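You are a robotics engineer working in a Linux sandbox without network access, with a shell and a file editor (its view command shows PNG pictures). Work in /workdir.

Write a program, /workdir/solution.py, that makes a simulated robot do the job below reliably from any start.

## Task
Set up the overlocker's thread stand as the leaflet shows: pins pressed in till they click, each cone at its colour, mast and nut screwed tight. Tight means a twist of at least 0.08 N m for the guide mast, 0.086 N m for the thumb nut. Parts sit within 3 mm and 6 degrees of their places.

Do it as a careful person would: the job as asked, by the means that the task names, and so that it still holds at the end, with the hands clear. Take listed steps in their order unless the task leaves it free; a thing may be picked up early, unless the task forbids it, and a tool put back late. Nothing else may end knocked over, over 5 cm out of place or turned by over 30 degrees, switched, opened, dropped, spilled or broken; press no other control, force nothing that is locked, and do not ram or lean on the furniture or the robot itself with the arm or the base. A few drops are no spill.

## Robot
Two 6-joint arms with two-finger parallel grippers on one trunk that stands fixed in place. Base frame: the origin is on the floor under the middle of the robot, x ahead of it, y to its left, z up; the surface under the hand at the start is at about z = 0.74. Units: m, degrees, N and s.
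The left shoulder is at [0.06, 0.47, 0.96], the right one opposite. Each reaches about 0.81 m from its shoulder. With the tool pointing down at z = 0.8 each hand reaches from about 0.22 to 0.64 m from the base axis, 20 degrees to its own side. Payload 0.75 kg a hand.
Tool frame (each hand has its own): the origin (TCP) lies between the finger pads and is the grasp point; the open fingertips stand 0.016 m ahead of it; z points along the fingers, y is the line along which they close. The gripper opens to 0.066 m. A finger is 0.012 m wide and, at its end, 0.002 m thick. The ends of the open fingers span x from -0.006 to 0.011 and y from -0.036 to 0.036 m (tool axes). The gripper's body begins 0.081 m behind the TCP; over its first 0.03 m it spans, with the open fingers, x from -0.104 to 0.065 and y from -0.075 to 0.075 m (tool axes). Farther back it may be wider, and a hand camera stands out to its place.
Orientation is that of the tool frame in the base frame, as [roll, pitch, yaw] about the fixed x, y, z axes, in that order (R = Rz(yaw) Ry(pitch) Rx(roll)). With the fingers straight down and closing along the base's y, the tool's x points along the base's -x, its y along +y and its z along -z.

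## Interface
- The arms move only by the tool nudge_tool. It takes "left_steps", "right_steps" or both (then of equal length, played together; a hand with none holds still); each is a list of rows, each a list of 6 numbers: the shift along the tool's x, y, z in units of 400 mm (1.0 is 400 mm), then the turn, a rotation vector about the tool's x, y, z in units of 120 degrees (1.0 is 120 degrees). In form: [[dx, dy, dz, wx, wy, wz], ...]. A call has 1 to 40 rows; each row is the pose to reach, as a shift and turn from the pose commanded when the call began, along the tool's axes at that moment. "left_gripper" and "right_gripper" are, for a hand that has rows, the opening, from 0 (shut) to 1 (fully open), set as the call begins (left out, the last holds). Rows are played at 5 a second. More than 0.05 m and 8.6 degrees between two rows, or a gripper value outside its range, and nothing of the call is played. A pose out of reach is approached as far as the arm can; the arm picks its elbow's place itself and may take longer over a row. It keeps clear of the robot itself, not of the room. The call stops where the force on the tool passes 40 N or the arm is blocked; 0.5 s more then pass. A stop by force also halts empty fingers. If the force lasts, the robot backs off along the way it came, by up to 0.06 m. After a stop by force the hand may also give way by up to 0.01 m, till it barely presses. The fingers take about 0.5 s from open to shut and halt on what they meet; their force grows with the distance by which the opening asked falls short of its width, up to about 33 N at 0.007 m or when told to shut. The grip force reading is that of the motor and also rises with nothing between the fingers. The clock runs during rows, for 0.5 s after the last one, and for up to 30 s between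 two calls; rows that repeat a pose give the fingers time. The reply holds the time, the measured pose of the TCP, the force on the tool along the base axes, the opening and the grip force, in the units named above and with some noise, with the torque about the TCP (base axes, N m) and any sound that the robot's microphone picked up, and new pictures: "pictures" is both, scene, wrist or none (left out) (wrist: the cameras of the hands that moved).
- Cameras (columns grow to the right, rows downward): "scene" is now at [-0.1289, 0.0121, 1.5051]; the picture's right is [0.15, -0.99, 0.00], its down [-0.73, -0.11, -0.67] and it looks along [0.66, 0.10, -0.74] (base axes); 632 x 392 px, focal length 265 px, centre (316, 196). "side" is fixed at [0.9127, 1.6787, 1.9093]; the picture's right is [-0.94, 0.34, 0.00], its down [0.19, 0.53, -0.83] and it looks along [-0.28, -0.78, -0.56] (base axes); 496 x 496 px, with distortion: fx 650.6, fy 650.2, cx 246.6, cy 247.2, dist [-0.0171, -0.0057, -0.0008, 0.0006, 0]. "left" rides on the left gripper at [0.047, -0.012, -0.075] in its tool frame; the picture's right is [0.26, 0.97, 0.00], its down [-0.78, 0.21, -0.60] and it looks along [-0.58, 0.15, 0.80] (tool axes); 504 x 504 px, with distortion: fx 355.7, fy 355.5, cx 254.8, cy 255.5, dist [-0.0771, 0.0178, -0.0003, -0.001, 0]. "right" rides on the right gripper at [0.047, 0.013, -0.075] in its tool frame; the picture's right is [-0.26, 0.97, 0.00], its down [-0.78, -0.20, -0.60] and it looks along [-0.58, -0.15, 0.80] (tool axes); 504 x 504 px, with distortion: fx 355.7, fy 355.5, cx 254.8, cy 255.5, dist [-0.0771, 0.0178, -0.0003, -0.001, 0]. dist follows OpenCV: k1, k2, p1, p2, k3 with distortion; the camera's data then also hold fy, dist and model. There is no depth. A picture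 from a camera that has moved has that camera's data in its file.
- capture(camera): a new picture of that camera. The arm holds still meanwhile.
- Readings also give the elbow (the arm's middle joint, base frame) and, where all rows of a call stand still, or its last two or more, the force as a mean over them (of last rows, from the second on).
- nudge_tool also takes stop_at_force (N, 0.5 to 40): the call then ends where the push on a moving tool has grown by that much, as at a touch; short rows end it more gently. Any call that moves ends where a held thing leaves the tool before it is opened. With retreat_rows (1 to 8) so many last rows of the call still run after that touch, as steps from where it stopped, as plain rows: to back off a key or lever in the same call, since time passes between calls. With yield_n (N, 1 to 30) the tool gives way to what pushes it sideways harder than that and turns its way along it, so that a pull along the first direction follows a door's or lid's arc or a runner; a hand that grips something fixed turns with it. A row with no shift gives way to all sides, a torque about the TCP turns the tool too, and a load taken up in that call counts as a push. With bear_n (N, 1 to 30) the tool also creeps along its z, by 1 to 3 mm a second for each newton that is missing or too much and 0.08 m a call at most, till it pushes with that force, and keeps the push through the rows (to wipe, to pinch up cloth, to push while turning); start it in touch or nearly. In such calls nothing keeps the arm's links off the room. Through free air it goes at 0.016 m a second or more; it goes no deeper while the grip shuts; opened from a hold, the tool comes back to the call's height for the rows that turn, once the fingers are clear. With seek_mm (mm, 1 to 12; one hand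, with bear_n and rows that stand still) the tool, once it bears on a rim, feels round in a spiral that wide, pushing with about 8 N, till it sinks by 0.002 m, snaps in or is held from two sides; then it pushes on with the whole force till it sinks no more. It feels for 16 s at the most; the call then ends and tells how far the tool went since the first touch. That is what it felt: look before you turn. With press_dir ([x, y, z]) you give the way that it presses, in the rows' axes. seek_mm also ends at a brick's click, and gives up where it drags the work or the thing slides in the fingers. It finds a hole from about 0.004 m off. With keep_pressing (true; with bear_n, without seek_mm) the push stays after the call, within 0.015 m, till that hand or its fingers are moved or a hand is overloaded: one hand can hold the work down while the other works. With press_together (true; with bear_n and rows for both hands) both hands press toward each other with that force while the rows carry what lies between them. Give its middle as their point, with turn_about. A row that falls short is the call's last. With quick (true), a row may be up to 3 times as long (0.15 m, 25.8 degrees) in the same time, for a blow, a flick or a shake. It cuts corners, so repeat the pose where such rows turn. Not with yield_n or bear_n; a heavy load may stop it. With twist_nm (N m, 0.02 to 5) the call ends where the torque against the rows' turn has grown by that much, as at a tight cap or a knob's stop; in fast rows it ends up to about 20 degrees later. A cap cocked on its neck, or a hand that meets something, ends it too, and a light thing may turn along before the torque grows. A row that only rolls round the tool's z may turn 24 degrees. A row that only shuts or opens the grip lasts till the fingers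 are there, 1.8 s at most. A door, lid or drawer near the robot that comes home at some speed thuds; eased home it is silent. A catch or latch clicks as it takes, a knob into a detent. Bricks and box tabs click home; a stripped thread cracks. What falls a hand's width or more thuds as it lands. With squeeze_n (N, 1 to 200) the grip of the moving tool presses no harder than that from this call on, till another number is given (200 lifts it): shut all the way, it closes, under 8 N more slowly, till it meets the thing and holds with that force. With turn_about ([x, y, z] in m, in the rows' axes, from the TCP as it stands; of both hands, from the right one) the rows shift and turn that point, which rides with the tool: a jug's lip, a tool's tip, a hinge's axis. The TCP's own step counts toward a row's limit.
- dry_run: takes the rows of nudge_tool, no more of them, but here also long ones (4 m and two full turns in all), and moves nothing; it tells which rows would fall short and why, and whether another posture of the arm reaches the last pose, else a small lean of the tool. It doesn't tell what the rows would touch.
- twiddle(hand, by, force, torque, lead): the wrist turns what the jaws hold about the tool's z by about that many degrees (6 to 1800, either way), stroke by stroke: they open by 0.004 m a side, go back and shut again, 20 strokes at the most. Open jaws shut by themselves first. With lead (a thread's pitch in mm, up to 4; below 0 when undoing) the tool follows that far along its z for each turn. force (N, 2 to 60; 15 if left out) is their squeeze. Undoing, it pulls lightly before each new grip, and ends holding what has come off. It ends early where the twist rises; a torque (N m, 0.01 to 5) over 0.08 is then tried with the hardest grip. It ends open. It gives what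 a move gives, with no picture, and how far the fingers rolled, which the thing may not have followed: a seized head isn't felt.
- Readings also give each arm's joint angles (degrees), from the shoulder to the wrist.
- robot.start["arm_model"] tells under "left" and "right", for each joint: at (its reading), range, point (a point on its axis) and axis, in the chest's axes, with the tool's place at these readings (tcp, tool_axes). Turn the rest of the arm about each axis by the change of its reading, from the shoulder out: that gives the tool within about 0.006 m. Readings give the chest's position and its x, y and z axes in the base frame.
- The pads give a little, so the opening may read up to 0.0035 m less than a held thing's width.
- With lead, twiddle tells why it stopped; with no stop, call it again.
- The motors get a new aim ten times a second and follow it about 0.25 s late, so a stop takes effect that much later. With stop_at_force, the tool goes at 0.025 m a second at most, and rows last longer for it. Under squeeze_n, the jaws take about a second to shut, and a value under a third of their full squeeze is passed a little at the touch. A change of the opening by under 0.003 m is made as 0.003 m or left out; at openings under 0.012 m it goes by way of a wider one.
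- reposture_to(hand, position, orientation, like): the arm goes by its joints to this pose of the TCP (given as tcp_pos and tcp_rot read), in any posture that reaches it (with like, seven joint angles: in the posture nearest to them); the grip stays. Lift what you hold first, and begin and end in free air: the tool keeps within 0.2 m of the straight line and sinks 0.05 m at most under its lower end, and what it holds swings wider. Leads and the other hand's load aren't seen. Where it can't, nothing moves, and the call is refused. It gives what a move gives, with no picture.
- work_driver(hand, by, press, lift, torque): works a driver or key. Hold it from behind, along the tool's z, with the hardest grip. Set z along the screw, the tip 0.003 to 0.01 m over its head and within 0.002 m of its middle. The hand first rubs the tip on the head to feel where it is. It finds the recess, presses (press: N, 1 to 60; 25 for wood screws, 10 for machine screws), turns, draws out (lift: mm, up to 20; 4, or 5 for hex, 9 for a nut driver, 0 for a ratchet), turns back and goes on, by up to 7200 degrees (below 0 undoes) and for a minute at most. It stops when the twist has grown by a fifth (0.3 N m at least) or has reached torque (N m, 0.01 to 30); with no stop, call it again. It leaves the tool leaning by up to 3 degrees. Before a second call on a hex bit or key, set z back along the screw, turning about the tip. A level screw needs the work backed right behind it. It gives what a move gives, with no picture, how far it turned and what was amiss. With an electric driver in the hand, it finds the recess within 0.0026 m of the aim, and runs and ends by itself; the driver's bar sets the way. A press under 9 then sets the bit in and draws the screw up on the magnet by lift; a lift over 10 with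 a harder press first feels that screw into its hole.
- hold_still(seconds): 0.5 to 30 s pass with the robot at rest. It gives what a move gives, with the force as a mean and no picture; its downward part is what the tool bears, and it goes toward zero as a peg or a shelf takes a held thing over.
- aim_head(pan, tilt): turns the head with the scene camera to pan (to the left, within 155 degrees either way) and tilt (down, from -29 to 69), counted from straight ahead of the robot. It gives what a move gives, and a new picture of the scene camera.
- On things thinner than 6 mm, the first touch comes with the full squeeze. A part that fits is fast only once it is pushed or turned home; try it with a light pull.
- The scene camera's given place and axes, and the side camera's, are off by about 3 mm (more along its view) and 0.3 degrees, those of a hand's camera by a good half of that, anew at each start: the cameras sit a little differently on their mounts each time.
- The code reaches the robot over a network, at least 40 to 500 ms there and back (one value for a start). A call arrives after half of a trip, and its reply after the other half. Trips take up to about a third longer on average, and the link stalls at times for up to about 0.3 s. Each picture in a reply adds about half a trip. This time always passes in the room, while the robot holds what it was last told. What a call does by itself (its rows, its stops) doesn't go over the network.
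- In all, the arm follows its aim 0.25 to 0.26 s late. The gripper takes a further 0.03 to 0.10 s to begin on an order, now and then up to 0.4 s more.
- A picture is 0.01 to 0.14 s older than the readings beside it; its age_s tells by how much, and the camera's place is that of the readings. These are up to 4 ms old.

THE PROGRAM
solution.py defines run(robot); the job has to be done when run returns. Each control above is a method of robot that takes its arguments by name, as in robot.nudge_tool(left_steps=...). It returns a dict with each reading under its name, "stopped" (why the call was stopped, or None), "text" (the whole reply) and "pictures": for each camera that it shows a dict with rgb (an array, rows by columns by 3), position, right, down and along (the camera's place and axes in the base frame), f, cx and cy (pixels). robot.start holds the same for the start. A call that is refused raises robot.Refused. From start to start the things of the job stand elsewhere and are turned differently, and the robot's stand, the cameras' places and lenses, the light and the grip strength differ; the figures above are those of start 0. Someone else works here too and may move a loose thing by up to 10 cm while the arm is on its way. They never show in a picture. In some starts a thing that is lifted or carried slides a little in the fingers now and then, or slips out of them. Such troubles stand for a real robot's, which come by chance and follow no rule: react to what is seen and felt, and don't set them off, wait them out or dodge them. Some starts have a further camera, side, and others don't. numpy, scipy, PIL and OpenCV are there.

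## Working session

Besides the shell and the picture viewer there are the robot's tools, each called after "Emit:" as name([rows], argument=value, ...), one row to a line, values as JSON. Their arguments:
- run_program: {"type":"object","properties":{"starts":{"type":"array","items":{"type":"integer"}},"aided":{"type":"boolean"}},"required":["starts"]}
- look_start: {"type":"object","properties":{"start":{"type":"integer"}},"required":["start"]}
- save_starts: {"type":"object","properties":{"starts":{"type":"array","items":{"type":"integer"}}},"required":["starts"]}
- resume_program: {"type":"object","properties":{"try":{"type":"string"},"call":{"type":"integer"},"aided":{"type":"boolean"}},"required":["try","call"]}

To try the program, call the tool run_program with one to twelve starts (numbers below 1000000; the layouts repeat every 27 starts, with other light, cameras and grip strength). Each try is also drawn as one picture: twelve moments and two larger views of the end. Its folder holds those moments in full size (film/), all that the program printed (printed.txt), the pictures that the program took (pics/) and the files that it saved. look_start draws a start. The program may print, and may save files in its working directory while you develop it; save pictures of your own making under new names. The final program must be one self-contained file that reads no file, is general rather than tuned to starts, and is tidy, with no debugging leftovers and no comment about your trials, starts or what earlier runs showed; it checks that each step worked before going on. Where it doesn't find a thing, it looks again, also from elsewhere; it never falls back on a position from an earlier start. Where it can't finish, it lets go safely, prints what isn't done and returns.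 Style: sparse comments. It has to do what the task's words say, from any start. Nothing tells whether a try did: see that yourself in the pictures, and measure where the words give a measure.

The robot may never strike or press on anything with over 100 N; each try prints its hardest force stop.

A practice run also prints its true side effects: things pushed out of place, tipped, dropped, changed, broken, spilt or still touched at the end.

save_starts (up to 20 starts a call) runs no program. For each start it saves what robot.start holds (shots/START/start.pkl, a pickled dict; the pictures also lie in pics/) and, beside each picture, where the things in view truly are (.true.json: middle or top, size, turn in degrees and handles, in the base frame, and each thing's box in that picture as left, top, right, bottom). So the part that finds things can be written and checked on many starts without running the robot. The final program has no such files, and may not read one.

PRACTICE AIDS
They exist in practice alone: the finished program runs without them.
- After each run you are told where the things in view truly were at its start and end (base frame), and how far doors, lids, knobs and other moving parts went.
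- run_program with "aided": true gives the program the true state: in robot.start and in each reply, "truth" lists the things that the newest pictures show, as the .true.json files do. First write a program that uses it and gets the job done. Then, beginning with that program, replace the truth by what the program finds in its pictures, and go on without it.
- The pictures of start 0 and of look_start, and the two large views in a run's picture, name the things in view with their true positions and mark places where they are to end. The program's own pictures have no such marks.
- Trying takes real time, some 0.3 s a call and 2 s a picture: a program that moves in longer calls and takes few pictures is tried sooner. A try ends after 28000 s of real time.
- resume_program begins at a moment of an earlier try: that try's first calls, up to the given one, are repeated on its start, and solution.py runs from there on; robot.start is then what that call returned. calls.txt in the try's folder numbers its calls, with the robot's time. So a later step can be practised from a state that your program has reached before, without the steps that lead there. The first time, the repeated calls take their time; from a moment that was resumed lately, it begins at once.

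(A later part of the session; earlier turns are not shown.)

```bash
cd /workdir; grep -h MODE runs/051_start*/out.txt; head -15 runs/051_start0/out.txt | cut -c1-260
```

```text
MODE {'gain': 1, 'risk': 0.05} [0.26 0.32 0.33] 55.0
MODE {'gain': 0.9, 'risk': 0.04, 'rows': 14, 'slow': 0.0009} [0.31 0.38 0.42] 43.0
MODE {'gain': 0.8, 'risk': 0} [0.45 0.65 0.85] 29.0
MODE {'gain': 1, 'risk': 0.05} [9. 9. 9.] 49.0
MODE {'gain': 0.9, 'risk': 0.04, 'rows': 14, 'slow': 0.0009} [0.38 1.06 1.81] 39.0
MODE {'gain': 0.8, 'risk': 0} [0.34 0.47 2.31] 26.0
0 [ 45.  23.  90.  30.  41. -53.] 0.22 49s 13.6/0.8 7.7/0.9 4.8/0.6 1.9/0.9 1.6/1.6 1.2/0.5 1.5/0.3 1.3/0.4 1.1/0.4 1.0/0.3 0.6/0.4 0.6/0.2 0.6/0.2 0.5/0.1 -0.0/0.3 -0.1/0.2 -0.3/0.1 -0.6/0.3 -0.8/0.1 -1.1/0.0 -1.1/0.0 -1.3/0.1 -1.5/0.3 -1.6/0.3 -4.7/1.1
1 [ 45.  23.  90.  30.  41. -53.] 0.26 42s 12.3/1.1 9.0/0.8 5.4/0.5 1.3/2.1 2.6/0.2 2.0/0.2 2.0/0.2 1.7/0.1 0.9/0.4 0.7/0.2 0.2/0.4 -0.3/0.5 -0.6/0.1 -1.4/0.2 -2.2/0.3 -3.9/0.2
2 [ 45.  23.  90.  30.  41. -53.] 0.51 40s 12.0/0.3 6.8/1.1 4.6/0.2 3.7/0.1 2.5/0.4 2.4/0.6 1.3/0.5 1.8/0.2 1.8/0.4 1.4/0.7 1.3/1.0 1.6/0.4 1.7/0.2 1.3/0.4 1.0/0.5 -0.0/0.4 -0.2/0.3 -0.4/0.7 -1.2/0.3 -1.6/0.2 -2.4/0.8 -4.5/0.9
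0 [ 40.  15.  99. -16.  45.  38.] 0.33 50s 12.5/1.5 7.7/0.8 4.8/1.0 2.7/1.1 2.0/0.7 2.1/0.3 2.2/0.5 1.8/0.2 1.5/0.3 1.5/0.4 1.3/0.4 1.4/0.4 1.3/0.3 1.2/0.2 0.7/0.3 0.4/0.3 -0.0/0.4 -0.5/0.5 -0.8/0.2 -1.0/0.2 -1.2/0.2 -1.4/0.1 -2.0/0.2 -3.1/0.9 -3.5/0.6 -3.9/0.
1 [ 40.  15.  99. -16.  45.  38.] 0.19 38s 11.9/2.2 7.0/1.4 4.2/0.4 3.0/0.2 2.7/0.1 2.1/0.3 1.0/0.2 0.8/0.3 0.7/0.2 0.4/0.1 -0.2/0.5 -0.7/0.1 -1.3/0.1 -2.0/0.2 -4.1/0.4
2 [ 40.  15.  99. -16.  45.  38.] 0.61 31s 11.6/0.3 6.5/1.2 4.6/0.4 3.4/0.3 3.2/0.6 2.3/0.4 2.0/0.2 1.7/0.5 1.7/0.5 1.7/0.3 1.8/0.1 1.4/0.1 -0.0/0.9 -0.2/0.7 -0.7/0.5 -0.8/0.9 -2.1/0.4 -5.1/0.4
0 [ 48.   9. 112.  30.  30. -48.] 0.32 63s 12.5/0.5 7.4/1.0 4.6/0.8 3.8/0.5 3.4/0.3 3.0/0.4 2.8/0.4 3.0/0.2 2.6/0.5 2.3/0.6 2.0/0.3 1.8/0.4 1.8/0.4 2.0/0.3 1.7/0.4 1.7/0.4 1.6/0.3 1.5/0.1 1.3/0.1 1.2/0.1 1.1/0.1 0.7/0.3 0.4/0.5 0.6/0.5 0.3/0.3 -0.1/0.4 -0.1/0.
1 [ 48.   9. 112.  30.  30. -48.] 0.32 49s 12.1/0.6 7.1/0.8 3.8/0.2 3.4/0.5 3.4/0.7 3.2/0.4 2.6/0.5 2.1/0.6 1.8/0.3 1.6/0.8 0.9/0.5 0.6/0.2 0.2/0.5 -0.4/0.5 -0.7/0.3 -1.1/0.1 -1.7/0.4 -5.2/2.0
2 [ 48.   9. 112.  30.  30. -48.] 0.95 18s 11.0/0.8 7.6/0.8 4.2/0.1 2.9/0.7 2.5/0.5 2.2/0.9 1.8/0.1 1.4/0.2 -0.7/1.5 -3.3/1.6 -3.9/0.3
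0 [ 37.  21.  98. -52.  34.  76.] 0.21 55s 11.9/1.0 6.7/0.5 4.2/0.4 3.3/0.1 3.3/0.2 2.9/0.2 2.8/0.3 2.6/0.3 2.2/0.3 1.6/0.2 2.4/1.4 1.0/0.8 1.3/0.1 1.1/0.3 0.7/0.3 0.9/0.4 0.5/0.2 -0.0/0.2 -0.2/0.2 -0.3/0.2 -0.7/0.4 -0.9/0.4 -1.0/0.2 -1.0/0.2 -1.4/0.4 -1.3/0.0
1 [ 37.  21.  98. -52.  34.  76.] 0.34 50s 12.2/1.1 7.7/0.2 6.2/0.4 4.5/0.7 1.6/0.7 1.7/0.6 1.5/0.6 1.2/0.4 1.3/0.4 1.1/0.1 0.6/0.3 0.6/0.5 0.1/0.9 -0.6/0.2 -0.8/0.2 -0.9/0.1 -1.2/0.2 -1.6/0.3 -2.2/1.1
2 [ 37.  21.  98. -52.  34.  76.] 0.35 40s 13.0/0.5 8.3/0.3 4.9/0.8 3.4/0.1 3.2/0.4 2.7/0.2 2.8/0.4 2.6/0.0 2.2/0.2 2.0/0.8 2.2/1.4 1.8/0.5 1.3/0.4 1.3/0.2 1.2/0.5 1.2/0.2 0.3/0.9 0.3/0.1 -0.4/0.3 -0.8/0.2 -1.7/1.1 -7.5/0.7
0 [ 46.  27.  85. -12.  35.  20.] 0.30 46s 10.9/1.0 5.9/0.9 4.3/0.6 4.3/0.9 4.0/0.4 3.8/0.5 3.7/0.7 3.4/0.6 2.7/0.6 2.5/0.5 2.5/0.5 1.9/0.4 1.8/0.3 1.8/0.4 1.6/0.2 1.2/0.3 1.2/0.4 1.0/0.5 0.9/0.4 0.8/0.3 0.7/0.3 -0.2/0.5 -1.3/0.6 -1.5/0.1 -1.6/0.1 -2.7/0.7 -4.
1 [ 46.  27.  85. -12.  35.  20.] 0.31 44s 13.2/0.2 7.4/0.9 3.4/0.6 3.0/0.6 2.8/0.5 2.5/0.4 1.2/0.4 1.2/0.2 1.0/0.6 0.8/0.7 0.7/0.6 0.3/0.2 -1.0/0.4 -1.5/0.4 -1.6/0.3 -3.9/0.5
2 [ 46.  27.  85. -12.  35.  20.] 0.39 31s 12.1/2.2 6.0/0.3 5.0/1.2 4.7/1.1 3.8/0.5 2.6/0.6 2.6/0.3 2.4/0.4 1.7/0.3 1.3/0.3 0.2/0.5 0.2/0.4 0.3/0.7 -0.2/0.5 -0.7/0.1 -2.3/1.1 -3.2/0.8 -3.4/1.1 -3.8/0.5
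```

```bash
cd /workdir; cat runs/051_start1/out.txt | cut -c1-250 | head -24
```

```text
0 [ 44.  46.  46. -13.  66.  33.] 9.00 48s 14.7/0.0 11.5/0.2 6.9/0.6 5.5/0.6 3.2/0.6 3.6/0.7 1.5/0.2 2.2/0.5 1.6/0.5 1.9/0.5 2.4/0.3 3.0/0.3 3.0/0.4 2.9/0.2 1.8/0.4 2.2/0.3 2.6/0.2 2.7/0.1 3.0/0.3 1.8/0.0 2.2/0.1 2.6/0.1 3.0/0.1 3.2/0.2 3.3/0.2 3.4/0
1 [ 44.  46.  46. -13.  66.  33.] 1.25 23s 13.6/0.2 9.9/0.3 5.8/1.5 0.5/1.6 -1.2/0.5 -1.4/0.7 -1.1/0.6 -0.9/0.5 -0.6/1.0 -3.5/1.6
2 [ 44.  46.  46. -13.  66.  33.] 0.22 23s 12.6/1.2 9.2/0.8 5.1/0.4 3.3/0.5 2.4/0.8 1.3/1.0 1.8/0.1 0.4/0.0 1.0/0.2 -0.4/0.5 -0.1/0.4 0.2/0.7 -2.2/0.8 -4.3/0.5
0 [ 31.   7. 110.  16.  41. -35.] 0.25 51s 11.1/0.6 5.2/1.2 3.9/0.3 4.0/0.3 2.8/0.6 2.9/0.8 1.4/1.2 1.7/0.7 1.6/0.6 1.3/0.3 1.4/1.0 0.9/0.7 0.8/0.3 0.8/0.2 0.6/0.3 0.7/0.1 0.7/0.2 0.6/0.1 0.3/0.5 -0.3/0.4 -1.2/0.4 -0.9/0.1 -0.9/0.5 -1.2/0.1 -1.5/0.2 
1 [ 31.   7. 110.  16.  41. -35.] 0.79 47s 9.8/0.6 4.7/0.6 3.3/0.7 3.5/1.1 3.1/0.4 2.8/0.1 1.7/0.6 2.1/0.1 2.0/0.1 1.5/0.5 1.1/0.1 0.6/0.4 -0.0/1.1 -0.2/0.8 -0.9/0.7 -1.7/0.3 -3.9/0.4
2 [ 31.   7. 110.  16.  41. -35.] 0.25 27s 11.1/0.3 7.0/0.7 3.8/0.5 3.8/0.7 3.6/0.9 3.2/0.6 2.3/0.5 2.3/0.4 2.0/1.5 1.0/0.6 1.0/0.2 0.9/0.2 -0.1/0.4 -0.4/0.2 -0.7/0.3 -1.7/0.2 -6.4/0.3
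0 [ 56.   7. 120. -58.  20.  73.] 9.00 69s 11.9/0.1 6.4/0.7 3.7/0.1 3.9/0.2 4.0/0.4 3.9/0.2 3.8/0.2 3.7/0.1 3.8/0.2 3.6/0.2 3.7/0.3 3.5/0.4 3.7/0.4 3.6/0.4 3.5/1.5 3.0/1.4 3.4/1.1 2.8/0.1 2.6/0.1 2.7/0.0 2.8/0.1 2.7/0.2 2.7/0.2 2.7/0.1 2.7/0.1 2.6/0.
1 [ 56.   7. 120. -58.  20.  73.] 0.30 55s 11.5/0.8 7.9/0.6 4.7/0.7 3.3/0.3 3.4/0.6 2.8/0.3 2.5/0.2 2.5/0.1 2.2/0.3 1.9/0.1 1.3/0.2 1.3/0.4 0.6/0.4 0.3/0.4 -0.1/0.3 -0.4/0.2 -1.0/0.4 -2.0/0.5 -3.4/0.6 -4.4/0.4
2 [ 56.   7. 120. -58.  20.  73.] 0.30 36s 11.4/0.8 8.0/0.5 5.4/1.1 1.9/1.2 3.0/0.9 2.4/0.4 2.5/1.2 1.6/1.0 1.6/0.3 1.9/0.4 1.6/0.2 1.2/0.6 1.1/0.2 1.0/0.2 0.8/0.1 0.7/0.1 -0.3/0.5 -1.2/0.6 -3.6/0.6
0 [ 62.   4. 123. -63.  32.  91.] 9.00 13s 11.8/0.7 6.6/0.7 4.8/0.2 4.0/0.3 4.1/0.3 4.0/0.3 4.0/0.3 4.0/0.2 4.0/0.2 4.0/0.1 4.0/0.1 3.8/0.1 3.9/0.1 4.0/0.1
1 [ 62.   4. 123. -63.  32.  91.] 0.18 42s 13.2/0.1 8.5/0.6 5.1/0.7 3.5/0.1 3.1/0.6 2.6/0.1 2.1/0.0 1.8/0.0 1.3/0.2 1.0/0.4 0.6/0.1 -0.3/0.2 -0.8/0.4 -2.8/0.5 -3.4/0.7 -4.0/0.1
2 [ 62.   4. 123. -63.  32.  91.] 0.46 27s 11.2/1.1 7.8/1.0 3.7/1.5 3.0/0.3 1.7/0.8 1.8/0.4 1.9/0.2 1.4/0.1 1.5/0.6 1.2/0.3 0.6/0.3 0.7/0.6 -0.8/1.0 -1.3/1.5 -1.9/0.6 -5.4/1.0
0 [ 43.  36.  64. -11.  57.  26.] 0.31 24s 11.3/0.7 7.6/0.4 3.7/0.6 2.6/0.6 0.2/0.5 0.2/0.2 0.3/0.1 0.0/0.2 -0.5/0.2 -0.7/0.2 -1.0/0.1 -1.2/0.1 -1.5/0.1 -6.7/1.6
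1 [ 43.  36.  64. -11.  57.  26.] 2.11 17s 11.6/0.8 5.9/0.5 6.1/0.5 5.9/1.3 -0.2/3.0 0.7/0.5 0.2/0.8 -1.6/1.3 -2.2/0.6 -2.5/0.6 -3.1/0.5
2 [ 43.  36.  64. -11.  57.  26.] 0.30 30s 11.3/1.5 6.0/0.7 5.6/0.4 3.8/0.3 2.2/0.5 3.6/1.2 1.9/0.5 3.3/1.7 2.9/0.3 2.3/0.4 1.9/1.0 1.7/0.4 1.7/0.2 1.4/0.1 0.1/0.4 -0.2/0.2 -1.7/0.3 -2.6/0.8 -4.0/0.4
0 [ 42.  49.  45.   6.  52. -10.] 9.00 71s 11.9/1.4 5.8/0.8 5.7/0.5 5.8/2.0 1.6/1.0 2.5/0.2 1.6/0.6 2.6/0.7 3.3/0.4 2.2/0.8 0.5/0.3 1.4/0.3 2.2/0.3 0.7/0.7 1.1/0.4 1.2/0.2 1.6/0.1 1.2/0.4 1.7/0.0 2.1/0.1 1.6/0.3 1.9/0.3 2.1/0.2 2.4/0.2 2.6/0.1 2.6/0.
1 [ 42.  49.  45.   6.  52. -10.] 0.30 37s 9.8/1.0 8.6/1.0 5.6/1.1 5.3/0.7 5.1/0.6 3.1/0.6 2.6/0.6 2.6/0.6 2.3/0.5 1.8/0.4 1.3/0.3 0.7/0.3 -1.0/0.4 -1.0/0.2 -1.6/0.1 -5.6/1.1
2 [ 42.  49.  45.   6.  52. -10.] 3.31 8s 12.2/0.6 7.6/0.6 7.5/1.7 -1.6/4.4 -1.1/1.4 -1.3/0.3 -4.7/2.2
0 [ 56.  16. 101.   3.  28.  -5.] 0.31 63s 9.8/1.7 4.2/0.8 3.7/0.8 4.3/1.8 3.9/0.4 3.8/0.3 2.9/0.7 3.1/0.4 3.0/0.4 2.8/0.3 2.8/0.3 2.9/0.5 2.7/0.3 2.3/0.3 2.5/0.3 2.4/0.1 2.0/0.4 1.0/0.6 1.0/0.5 1.1/0.3 1.2/0.3 0.9/0.2 0.6/0.3 -0.3/0.5 -0.3/0.3 -0.6/
1 [ 56.  16. 101.   3.  28.  -5.] 0.36 50s 11.8/0.9 7.6/0.4 4.0/0.5 2.0/1.4 3.7/2.3 2.7/0.4 1.9/0.4 2.4/0.1 2.2/0.2 1.6/0.7 1.8/0.3 0.5/0.7 0.3/0.3 0.3/0.4 -0.0/0.0 -0.3/0.4 -1.5/0.7 -2.7/0.9 -2.1/1.5 -3.4/0.1
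2 [ 56.  16. 101.   3.  28.  -5.] 0.47 22s 11.3/0.8 6.1/0.6 4.1/1.4 1.4/1.7 1.6/1.1 2.4/0.7 0.4/1.2 0.7/0.5 0.4/0.1 -0.2/0.4 -0.3/0.2 -2.0/0.7 -4.1/0.2
0 [ 34.   7. 114.  12.  24. -19.] 9.00 55s 11.6/0.6 6.8/0.4 4.8/0.5 3.1/1.1 2.5/0.8 2.2/1.5 2.5/0.8 2.5/0.4 2.1/0.1 1.9/0.2 1.8/0.3 1.6/0.4 1.8/0.2 1.6/0.2 1.3/0.2 1.0/0.4 1.2/0.1 1.2/0.1 1.3/0.3 0.7/0.2 0.7/0.2 0.8/0.0 0.7/0.1 0.5/0.4 0.6/0.4 0.3/0.
1 [ 34.   7. 114.  12.  24. -19.] 0.39 42s 11.9/0.7 8.0/1.2 4.9/0.7 3.3/0.8 3.0/0.2 0.9/1.9 1.7/0.1 1.6/0.6 1.1/0.3 0.7/0.5 0.6/0.5 -0.2/0.3 -0.5/0.5 -1.0/0.2 -2.0/0.4 -4.9/1.3
2 [ 34.   7. 114.  12.  24. -19.] 0.37 35s 12.2/0.2 8.5/0.3 3.5/0.3 3.7/1.5 1.1/1.5 1.5/0.4 1.4/0.6 1.9/0.8 1.6/1.3 1.7/0.7 1.1/0.6 0.8/0.7 0.7/0.9 0.3/0.3 -0.0/0.2 -1.3/1.2 -0.9/0.8 -1.4/0.8 -3.6/1.7
```

```bash
cd /workdir; wc -l src/*.py; cat src/a_geom.py src/b_arm.py
```

```text
   122 src/a_geom.py
   220 src/b_arm.py
   218 src/c_view.py
   164 src/d_parts.py
    74 src/dev.py
   217 src/e_find.py
   186 src/f_plan.py
   102 src/g_hands.py
   353 src/h_room.py
   351 src/i_handle.py
   276 src/j_job.py
  2283 total
"""Sets up an overlocker's thread stand in the leaflet's order, with two arms and their hand cameras."""
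from collections import Counter, namedtuple
from copy import copy
from functools import partial
from itertools import product

import cv2
import numpy as np
from scipy.spatial import ConvexHull
from scipy.spatial.transform import Rotation

TABLE = 0.74
UP = np.array([0.0, 0.0, 1.0])
RAD = np.pi / 180


class Trouble(Exception):
    """A step did not work."""


# ---------------------------------------------------------------- geometry

def rx(a):
    c, s = np.cos(a), np.sin(a)
    return np.array([[1, 0, 0], [0, c, -s], [0, s, c]])


def ry(a):
    c, s = np.cos(a), np.sin(a)
    return np.array([[c, 0, s], [0, 1, 0], [-s, 0, c]])


def rz(a):
    c, s = np.cos(a), np.sin(a)
    return np.array([[c, -s, 0], [s, c, 0], [0, 0, 1]])


def turn(w):
    return cv2.Rodrigues(np.asarray(w, float))[0]


def turn_of(R):
    return Rotation.from_matrix(R).as_rotvec()


def cross(a, b):
    a, b = np.asarray(a), np.asarray(b)
    return a[..., [1, 2, 0]] * b[..., [2, 0, 1]] - a[..., [2, 0, 1]] * b[..., [1, 2, 0]]


def norm(v):
    return np.linalg.norm(v, axis=-1)


def unit(v):
    v = np.asarray(v, float)
    return v / (norm(v)[..., None] + 1e-12)


def level(v):
    return unit(np.multiply(v, [1, 1, 0]))


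def first(option):
    return option[0]


def wrap(a):
    return (a + np.pi) % (2 * np.pi) - np.pi


class Pose:
    def __init__(self, p=(0, 0, 0), R=None):
        self.p = np.array(p, float)
        self.R = np.eye(3) if R is None else R

    def __matmul__(self, other):
        return Pose(self.p + self.R @ other.p, self.R @ other.R)

    def __call__(self, points):
        return np.asarray(points, float) @ self.R.T + self.p

    def inv(self):
        return Pose(-self.R.T @ self.p, self.R.T)

    def moved(self, shift, w=None):
        return Pose(self.p + shift, self.R if w is None else turn(w) @ self.R)

    def to(self, other):
        """Shift and turn, in the outer axes, that lead to the other pose."""
        return np.r_[other.p - self.p, turn_of(other.R @ self.R.T)]

    def toward(self, other, share):
        d = self.to(other) * share
        return self.moved(d[:3], d[3:])

    @property
    def axis(self):
        return self.R[:, 2]

    @property
    def yaw(self):
        return np.arctan2(self.R[1, 0], self.R[0, 0])

    @property
    def lean(self):
        return np.arccos(np.clip(self.R[2, 2], -1, 1))


def placed(pose, balls):
    return np.c_[pose(balls[:, :3]), balls[:, 3]]


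def flat(x, y, yaw=0.0, z=TABLE):
    return Pose((x, y, z), rz(yaw))


def tool_axes(heading, tilt, roll=0.0):
    """Fingers down, raised by tilt toward the heading; at roll 0 the camera is on the lower side."""
    return rz(heading) @ ry(-tilt) @ np.diag([-1.0, 1.0, -1.0]) @ rz(roll)


# ---------------------------------------------------------------- arms

UPPER_ARM = np.array([0.05955, 0.0, 0.3])
FOREARM = 0.3
WRIST = 0.2
FLANGE = np.array([[0.0, 0, 1], [0, 1, 0], [-1, 0, 0]])
JOINT_LOW = np.array([-120, -70, 24, -150, -95, -170]) * RAD
JOINT_HIGH = np.array([120, 68, 160, 150, 118, 170]) * RAD
OPEN = 0.066
PAD = np.array([0.004, 0.0, 0.0135])
# Corners of a finger, with y counted from its tip; then the hand's body as boxes.
FINGER = np.array([(x, y, z) for z, xs, ys in ((0.016, (-0.001, 0.009), (0, 0.002)), (-0.03, (-0.022, 0.02), (0.005, 0.02)),
                                               (-0.042, (-0.029, 0.028), (0.006, 0.026)), (-0.075, (-0.029, 0.028), (0.006, 0.03)))
                   for x in xs for y in ys])
BODY = np.array([[(-0.024, -0.075, -0.1), (0.024, 0.075, -0.072)], [(0.02, -0.028, -0.1), (0.066, 0.028, -0.066)],
                 [(-0.116, -0.028, -0.14), (-0.02, 0.028, -0.092)], [(-0.04, -0.032, -0.23), (0.03, 0.032, -0.09)]])
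STIFFNESS = np.array([170, 120, 330, 80, 110, 12])
# Each joint's sag and dead band: a fixed part, and a part per metre of the hand's lever.
SAG = np.array([[0, -0.25, 0.29, 0, 0, 0], [0, 3.34, 0.29, 5.6, 3.4, 0]]) * RAD
FRICTION = np.array([[0.1, 0.28, 0.42, 0.13, 0.23, 0.19], [0, 1.72, 0, 0, 0, 0]]) * RAD
# Within its dead band a joint still creeps toward its command, with this time constant.
CREEP = np.array([11, 36, 8.5, 25, 10, 25])
# Calibration of an arm: joint offsets, then shift and turn of the camera, then of the arm's foot.
CAL_SPREAD = np.r_[np.array([0.5, 0.5, 0.6, 1.8, 1.8, 1.8]) * RAD,
                   [0.002] * 3, [0.2 * RAD] * 3, [0.002] * 3, [0.3 * RAD] * 3]


class Arm:
    """Kinematics of one arm. Joint angles are always as read; poses are true ones unless called read."""

    def __init__(self, name, start):
        self.name = name
        self.side = 1 if name == "left" else -1
        self.shoulder = np.array(start["arm_model"][name]["point"][1]) + start["chest position"]
        self.shoulder = self.shoulder.round(3)
        self.cal = np.zeros(18)
        self.read(start)
        self.aim = self.chain(self.q)[0]
        self.mount = self.aim.inv() @ camera_pose(start["pictures"][name])
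        self.bias, self.way, self.wound, self.unsure = np.zeros((2, 6)), np.zeros(6), np.zeros(6), True
        self.held = self.hold = self.drift = None
        self.failed = []
        self.wood = np.array([0.26, -0.36])

    def chain(self, q):
        """Nominal tool pose, and the joints' places and axes."""
        s = self.side
        R1 = rz(-s * q[0])
        R2 = R1 @ ry(q[1])
        R3 = R2 @ ry(q[2] - np.pi / 2)
        R4 = R3 @ rx(-s * q[3])
        R5 = R4 @ ry(q[4])
        R6 = R5 @ rx(-s * q[5])
        elbow = self.shoulder + R2 @ UPPER_ARM
        wrist = elbow + R3[:, 0] * FOREARM
        places = np.array([self.shoulder, self.shoulder, elbow, wrist, wrist, wrist])
        axes = np.array([-s * UP, R1[:, 1], R1[:, 1], -s * R3[:, 0], R4[:, 1], -s * R5[:, 0]])
        return Pose(wrist + R6[:, 0] * WRIST, R6 @ FLANGE), places, axes

    def jacobian(self, q, point):
        _, places, axes = self.chain(q)
        return np.hstack([cross(axes, point - places), axes]).T

    def foot(self):
        return Pose(self.shoulder + self.cal[12:15], turn(self.cal[15:])) @ Pose(-self.shoulder)

    def pose(self, q=None):
        return self.foot() @ self.chain((self.q if q is None else q) + self.cal[:6])[0]

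    def lens(self):
        return self.mount.moved(self.cal[6:9], self.cal[9:12])

    def camera(self, q=None):
        return self.pose(q) @ self.lens()

    def camera_jacobian(self, q):
        tool = self.pose(q)
        p = tool(self.lens().p)
        J = np.zeros((6, 18))
        J[:, :6] = self.jacobian(q + self.cal[:6], p)
        J[:3, 6:9] = J[3:, 9:12] = tool.R
        J[:3, 12:15] = J[3:, 15:] = np.eye(3)
        J[:3, 15:] = cross(np.eye(3), p - self.shoulder).T
        return J

    def solve(self, pose, near=None):
        """Joint angles that put the tool at the pose, or None."""
        pose = self.foot().inv() @ pose
        d = pose.p - pose.axis * WRIST - self.shoulder
        heading, out, far, upper = np.arctan2(d[1], d[0]), np.hypot(d[0], d[1]), norm(d), norm(UPPER_ARM)
        c = (upper ** 2 + far ** 2 - FOREARM ** 2) / (2 * upper * far)
        if c >= 1:
            return None
        q1 = np.pi / 2 - np.arctan2(d[2], out) - np.arccos(c) - np.arctan2(UPPER_ARM[0], UPPER_ARM[2])
        elbow = ry(q1) @ UPPER_ARM
        dip = np.arctan2(elbow[2] - d[2], out - elbow[0])
        M = (rz(heading) @ ry(dip)).T @ pose.R @ FLANGE.T
        q3, q4, q5 = np.arctan2(M[1, 0], -M[2, 0]), np.arccos(np.clip(M[0, 0], -1, 1)), np.arctan2(M[0, 1], M[0, 2])
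        s = self.side
        q = np.array([-s * heading, q1, dip + np.pi / 2 - q1, -s * q3, q4, -s * q5]) - self.cal[:6]
        if near is not None:
            q[[3, 5]] = near[[3, 5]] + wrap(q[[3, 5]] - near[[3, 5]])
        return q if (q > JOINT_LOW).all() and (q < JOINT_HIGH).all() else None

    def read(self, reply):
        """Takes in a reply; the rounded joint angles are sharpened with the tool's pose."""
        n = self.name
        q = np.delete(reply[n + "_joint angles"], 2) * RAD
        told = Pose(reply[n + "_tcp_pos"], Rotation.from_euler("xyz", reply[n + "_tcp_rot"], degrees=True).as_matrix())
        weight = np.r_[[3.5] * 3, [0.8] * 3]
        J = self.jacobian(q, told.p) * weight[:, None]
        self.q = q + np.linalg.solve(J.T @ J + np.eye(6), J.T @ (self.chain(q)[0].to(told) * weight))
        self.opening = reply[n + "_opening"]
        self.force = np.array(reply[n + "_contact_force"])

    def heading(self, point):
        return np.arctan2(point[1] - self.shoulder[1], point[0] - self.shoulder[0])

    def aimed(self, point, heading, tilt, distance, roll=0.0, above=0.0):
        """Tool pose from which the camera sees the point at that distance, just clear of the fingertips."""
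        R = tool_axes(heading, tilt, roll)
        sight = unit(np.array([0.0, 0.0, 0.016]) - self.mount.p + [0.03 + above, self.mount.p[1] * 0.6, 0])
        return Pose(point - R @ (self.mount.p + sight * distance), R)

    def line(self, goal, step=0.02, q=None):
        """Joint angles along a straight line to the goal, or None."""
        q = self.q if q is None else q
        start = self.pose(q)
        d = start.to(goal)
        n = int(max(norm(d[:3]) / step, norm(d[3:]) / (5 * RAD))) + 1
        path = []
        for k in range(1, n + 1):
            nxt = self.solve(start.toward(goal, k / n), q)
            if nxt is None or np.abs(nxt - q).max() > 25 * RAD:
                return None
            path.append(q := nxt)
        return path

    def sweep(self, goal, q=None, step=0.035):
        """Joint angles along a straight line in joint space, easing in and out."""
        q = self.q if q is None else q
        places = np.array([self.chain(q + (goal - q) * k / 4)[0].p for k in range(5)])
        n = int(max(norm(np.diff(places, axis=0)).sum() / step, np.abs(goal - q).max() / (6.5 * RAD))) + 1
        if n > 2:
            share = np.cumsum(np.r_[0.5, np.ones(n - 1), 0.5]) / n
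        else:
            share = np.arange(1, n + 1) / n
        return [q + (goal - q) * s for s in share]

    def lever(self, q):
        return -self.jacobian(q, self.chain(q)[0]([0, 0, -0.1]))[2]

    def band(self, q):
        return FRICTION[0] + FRICTION[1] * np.abs(self.lever(q)) + self.bias[1]

    def lag(self, q, way):
        """How far the joints rest from their command, having last moved the given way."""
        return SAG[0] + SAG[1] * self.lever(q) + self.bias[0] - way * self.band(q)

    def led_by(self, shifts):
        """How far shifts of the commanded pose lead the joints."""
        return shifts @ np.linalg.inv(self.jacobian(self.q, self.pose().p)).T[:3]

    def shift_for(self, point, motion, way, seconds):
        """The shift of the commanded pose that best gives a point of the tool this motion, most of all across the way."""
        band, J, best = self.band(self.q), self.jacobian(self.q, self.pose()(point))[:3], np.zeros(3)
        for step in (0.001, 0.0002):
            shifts = best + lattice((X, 8 * step, step), (Y, 8 * step, step), (Z, 8 * step, step))[:, :3]
            led = self.wound + self.led_by(shifts)
            miss = (led - np.clip(led, -band, band) * (1 - seconds / CREEP)) @ J.T - motion
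            best = shifts[np.argmin(norm(miss) ** 2 - 0.85 * (miss @ way) ** 2 + 0.002 * norm(shifts) ** 2)]
        return best

    def give(self, q, force):
        """How far the joints must be led for the tool to push with this force."""
        return force @ self.jacobian(q, self.chain(q)[0].p)[:3] / STIFFNESS

    def lead(self, path):
        """Commands for a path, and which joints it moves."""
        steps = np.diff(np.vstack([self.q, path]), axis=0)
        moved = np.abs(steps).sum(0) > 0.04 * RAD
        commands = []
        for q, step in zip(path, steps):
            self.way = np.where(moved & (np.abs(step) > 1e-5), np.sign(step), self.way)
            commands.append(q - self.lag(q, self.way))
        return commands, moved

    def learn(self, goal, moved):
        """Corrects the lag by where the joints came to rest."""
        miss = np.clip(self.q - goal, -1.5 * RAD, 1.5 * RAD) * moved
        self.bias[0] += miss * (1 if self.unsure else 0.4)
        self.bias[1] = np.clip(self.bias[1] - (0 if self.unsure else 0.1) * miss * self.way, -0.1 * RAD, 0.4 * RAD)
        self.unsure = False

    def lose_aim(self):
        """After a stop the robot takes the measured pose for the commanded one."""
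        self.aim, self.unsure = self.chain(self.q)[0], True
        self.bias[0] = 0

    def rows(self, commands):
        """Rows for nudge_tool, with steps put in where two commands lie too far apart."""
        poses, last = [], self.aim
        for q in commands:
            pose = self.chain(q)[0]
            d = last.to(pose)
            n = int(max(norm(d[:3]) / 0.049, norm(d[3:]) / (8.4 * RAD))) + 1
            poses += [last.toward(pose, k / n) for k in range(1, n + 1)]
            last = pose
        return poses

    def steps(self, poses):
        rows = [self.aim.inv() @ pose for pose in poses]
        return [np.r_[r.p / 0.4, turn_of(r.R) / (120 * RAD)].tolist() for r in rows]


def camera_pose(picture):
    u, _, v = np.linalg.svd(np.array([picture["right"], picture["down"], picture["along"]]).T)
    return Pose(picture["position"], u @ v)
```

```bash
cd /workdir; cat src/g_hands.py; cat tools/e63.py
```

```text
# ---------------------------------------------------------------- moving

class Hands:
    """Plays motions and keeps the arms' state up to date."""

    def __init__(self, robot):
        self.robot = robot
        self.left, self.right = self.arms = [Arm(name, robot.start) for name in ("left", "right")]
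        self.reply, self.snaps = robot.start, 0

    def other(self, arm):
        return self.left if arm is self.right else self.right

    def take(self, reply):
        self.reply = reply
        self.snaps += "snap" in reply["text"]
        for arm in self.arms:
            before = arm.q
            arm.read(reply)
            arm.wound = np.clip(arm.wound - arm.q + before, -arm.band(arm.q), arm.band(arm.q))
            if arm.held:
                arm.held.pose = arm.pose() @ arm.hold

    def send(self, poses, **options):
        """Plays rows to the given commanded poses. Returns whether the call was stopped or fell short."""
        self.take(self.robot.nudge_tool(**{arm.name + "_steps": arm.steps(p) for arm, p in poses.items()}, **options))
        stopped = bool(self.reply["stopped"]) or "out of reach" in self.reply["text"]
        for arm, p in poses.items():
            arm.aim = p[-1]
            if stopped:
                arm.lose_aim()
        if "left the tool" in self.reply["text"] and any(arm.held for arm in poses):
            self.take(self.robot.hold_still(seconds=1.5))
        for arm in self.arms:
            if arm.held and arm.opening < 0.45 * arm.held.width(HANDLING[arm.held.kind].height):
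                part, arm.held = arm.held, None
                part.pose = flat(*part.pose.p[:2], part.pose.yaw)
                raise Trouble(f"the {part} has slipped out of the fingers")
        return stopped

    def play(self, commands, **options):
        """Sends joint commands, a list for each arm. Returns whether it stopped early."""
        poses = {arm: arm.rows(c) for arm, c in commands.items()}
        n = max(map(len, poses.values()))
        poses = {arm: p + p[-1:] * (n - len(p)) for arm, p in poses.items()}
        return any(self.send({arm: p[k:k + 40] for arm, p in poses.items()}, **options) for k in range(0, n, 40))

    def follow(self, paths, learn=True, rest=3, **options):
        """Runs joint paths with sag and friction allowed for."""
        led = {arm: arm.lead(path) for arm, path in paths.items()}
        stopped = self.play({arm: c + c[-1:] * rest for arm, (c, _) in led.items()}, **options)
        for arm, path in paths.items():
            arm.wound = np.where(led[arm][1], 0.9 * arm.way * arm.band(arm.q), arm.wound)
            if learn and not stopped:
                arm.learn(path[-1], led[arm][1])
        return stopped

    def shift(self, arm, by, rows=2):
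        """Moves the commanded pose without turning it."""
        before, arm.wound = arm.q, arm.wound + arm.led_by(by)
        if self.send({arm: [arm.aim.moved(by)] * rows}):
            raise Trouble("the hand was stopped")
        arm.wound = np.where(abs(arm.q - before) > 0.11 * RAD, np.sign(arm.q - before) * arm.band(arm.q), arm.wound)

    def creep(self, arm, point, goal, way, beyond=0.0):
        """Leads a point of the tool along a way to the goal, in short steps that each undo the drift of the last.

        It then goes on for the distance beyond without steering. Returns how far the point is past the goal."""
        waist = -arm.side * arm.way[0]
        sent = led = (arm.pose()(point) - goal) @ way
        while True:
            miss = goal - arm.pose()(point)
            ahead = miss @ way
            note("      creep", miss * 1e3, round(led * 1e3, 1))  #D
            if ahead + beyond < 0.0007 or led > beyond + 0.0025 or sent + ahead > 0.009:
                return -ahead
            step = min(ahead + beyond + 0.0003, 0.002)
            by, drift = way * step, miss - way * ahead
            if ahead > 0.0007 or not beyond:
                by += 0.6 * drift
                across = rz(arm.heading(goal))[:, 1]
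                if by @ across * waist < -0.0002:
                    waist = -waist
                    by += across * waist * 0.0015
            self.shift(arm, by * min(1, 0.02 / norm(by)))
            sent, led = sent + step, step + (-ahead if ahead > 0.003 else led)

    def grip(self, arm, width, wait=4, **options):
        self.send({arm: [arm.aim] * wait}, **{arm.name + "_gripper": min(width / OPEN, 1.0)}, **options)

    def look(self, arm):
        return View(self.robot.capture(camera=arm.name)["pictures"][arm.name], arm)

    def regain_aim(self, arm, q):
        """Goes to the joint angles by an absolute command, so that the commanded pose is known again."""
        pose = arm.chain(q)[0]
        self.take(self.robot.reposture_to(hand=arm.name, position=pose.p.tolist(), like=np.insert(q / RAD, 2, 0).tolist(),
                                          orientation=Rotation.from_matrix(pose.R).as_euler("xyz", degrees=True).tolist()))
        arm.aim, arm.unsure = pose, False
        arm.bias[0] = 0


BAND = np.array([[0.14, 0.4, 0.5, 0.13, 0.22, 0.19], [0, 1.8, 0, 0, 0, 0]]) * RAD
Arm.band2 = lambda s: BAND[0] + BAND[1] * np.abs(s.lever(s.q))
def shift_for(self, point, motion, way, seconds, risk=0.06, along=0.3, pen=0.002):
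    band, J, best = self.band2(), self.jacobian(self.q, self.pose()(point))[:3], np.zeros(3)
    for step in (0.001, 0.0002):
        shifts = best + lattice((X, 8 * step, step), (Y, 8 * step, step), (Z, 8 * step, step))[:, :3]
        led = self.w2 + self.led_by(shifts)
        miss = (led - np.clip(led, -band, band) * np.exp(-seconds / CREEP)) @ J.T - motion
        slips = np.clip((abs(led) - band) / (0.15 * RAD) + 0.7, 0, 1) @ (risk * RAD * norm(J.T)) ** 2
        best = shifts[np.argmin(norm(miss) ** 2 - (1 - along) * (miss @ way) ** 2 + pen * norm(shifts) ** 2 + slips)]
    return best
def creep2(self, arm, point, goal, way, beyond=0.0, fine=False, rows=8, gain=0.7, slow=0.0006, blend=0.5, **kw):
    owed, patience, log = 0, 5 * fine, []
    arm.w2 = arm.wound / arm.band(arm.q) * arm.band2()
    while True:
        miss = goal - arm.pose()(point)
        ahead = miss @ way
        drift = miss - way * ahead
        log.append((miss * 1e3, arm.w2 / RAD, arm.q / RAD, self.reply['clock']))
        if ahead + beyond < 0.0005 or owed > 0.004 + max(ahead, 0) or len(log) > 40:
            return log
        step = min(ahead + beyond, np.clip(0.6 * (ahead - 0.002), slow, 0.004) if ahead > -0.0015 else 0.002)
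        if patience and 0.0008 < ahead < 0.002 and norm(drift) > 0.0003:
            step, patience = 0, patience - 1
        n = rows if step <= slow else 2
        before, q, t = arm.pose()(point), arm.q, self.reply['clock']
        by = shift_for(arm, point, gain * drift + way * step, way, 0.5 + 0.2 * n, **kw)
        led = arm.w2 + arm.led_by(by)
        self.shift(arm, by, n)
        dq, band = arm.q - q, arm.band2()
        seen = dq / np.expm1((0.5 + 0.2 * n) / CREEP)
        w = np.where(abs(dq) > 0.11 * RAD, 1, blend * (n > 2))
        arm.w2 = (1 - w) * np.clip(led - dq, -band, band) + w * np.clip(seen, -band, band)
        log[-1] += (by * 1e3,)
        owed = max(0.9 * owed + step - (arm.pose()(point) - before) @ way, 0)
def score(log):
    m = np.array([l[0] for l in log]); h = -m[:, 2]; out = []
    for z in (0.5, 0, -0.5):
        k = np.argmax(h < z)
        if h[k] >= z or k == 0: return 9, log[-1][3] - log[0][3]
        s = (h[k - 1] - z) / (h[k - 1] - h[k]); out.append(norm(m[k - 1, :2] * (1 - s) + m[k, :2] * s))
    return np.mean(out), log[-1][3] - log[0][3]
MODES = [dict(gain=1, risk=0.05), dict(gain=0.9, risk=0.04, rows=14, slow=0.0009), dict(gain=0.8, risk=0)]
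def main(robot, n=8, quiet=False):
    J = Hands(robot); rng = np.random.default_rng(int(robot.start['left_tcp_pos'][0] * 1e4))
    for arm in J.arms: J.regain_aim(arm, HOME)
    a = J.left; LOG = []
    for k in range(n):
        while True:
            p = np.array([rng.uniform(.33, .58), rng.uniform(0.0, .25), 0.93])
            P = Pose(p, tool_axes(a.heading(p) + rng.uniform(-.6, .6), rng.choice([25, 35, 45]) * RAD)); q = a.solve(P)
            if q is not None and strain(q) < 3: break
        point = P.inv()(P(PAD) - UP * 0.074); goal = P(point)
        J.follow({a: a.sweep(a.solve(P.moved(UP * 0.03)))})
        for i, mode in enumerate(MODES):
            J.follow({a: a.line(P.moved(UP * 0.022 + rng.normal(0, 0.001, 3)), 0.008)})
            J.take(robot.hold_still(seconds=4))
            J.follow({a: a.line(P.moved(UP * 0.012), 0.008)})
            log = creep2(J, a, point, goal, -UP, 0.004, True, **mode); LOG.append((i, log))
            quiet or say(i, (q / RAD).round(), '%.2f %.0fs' % score(log), ' '.join('%.1f/%.1f' % (-l[0][2], norm(l[0][:2])) for l in log))
    for i, mode in enumerate(MODES):
        s = np.array([score(log) for k, log in LOG if k == i]); say('MODE', mode, np.percentile(s[:, 0], [50, 80, 95]).round(2), s[:, 1].mean().round())
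    pickle.dump(LOG, open('id.pkl', 'wb'))
```

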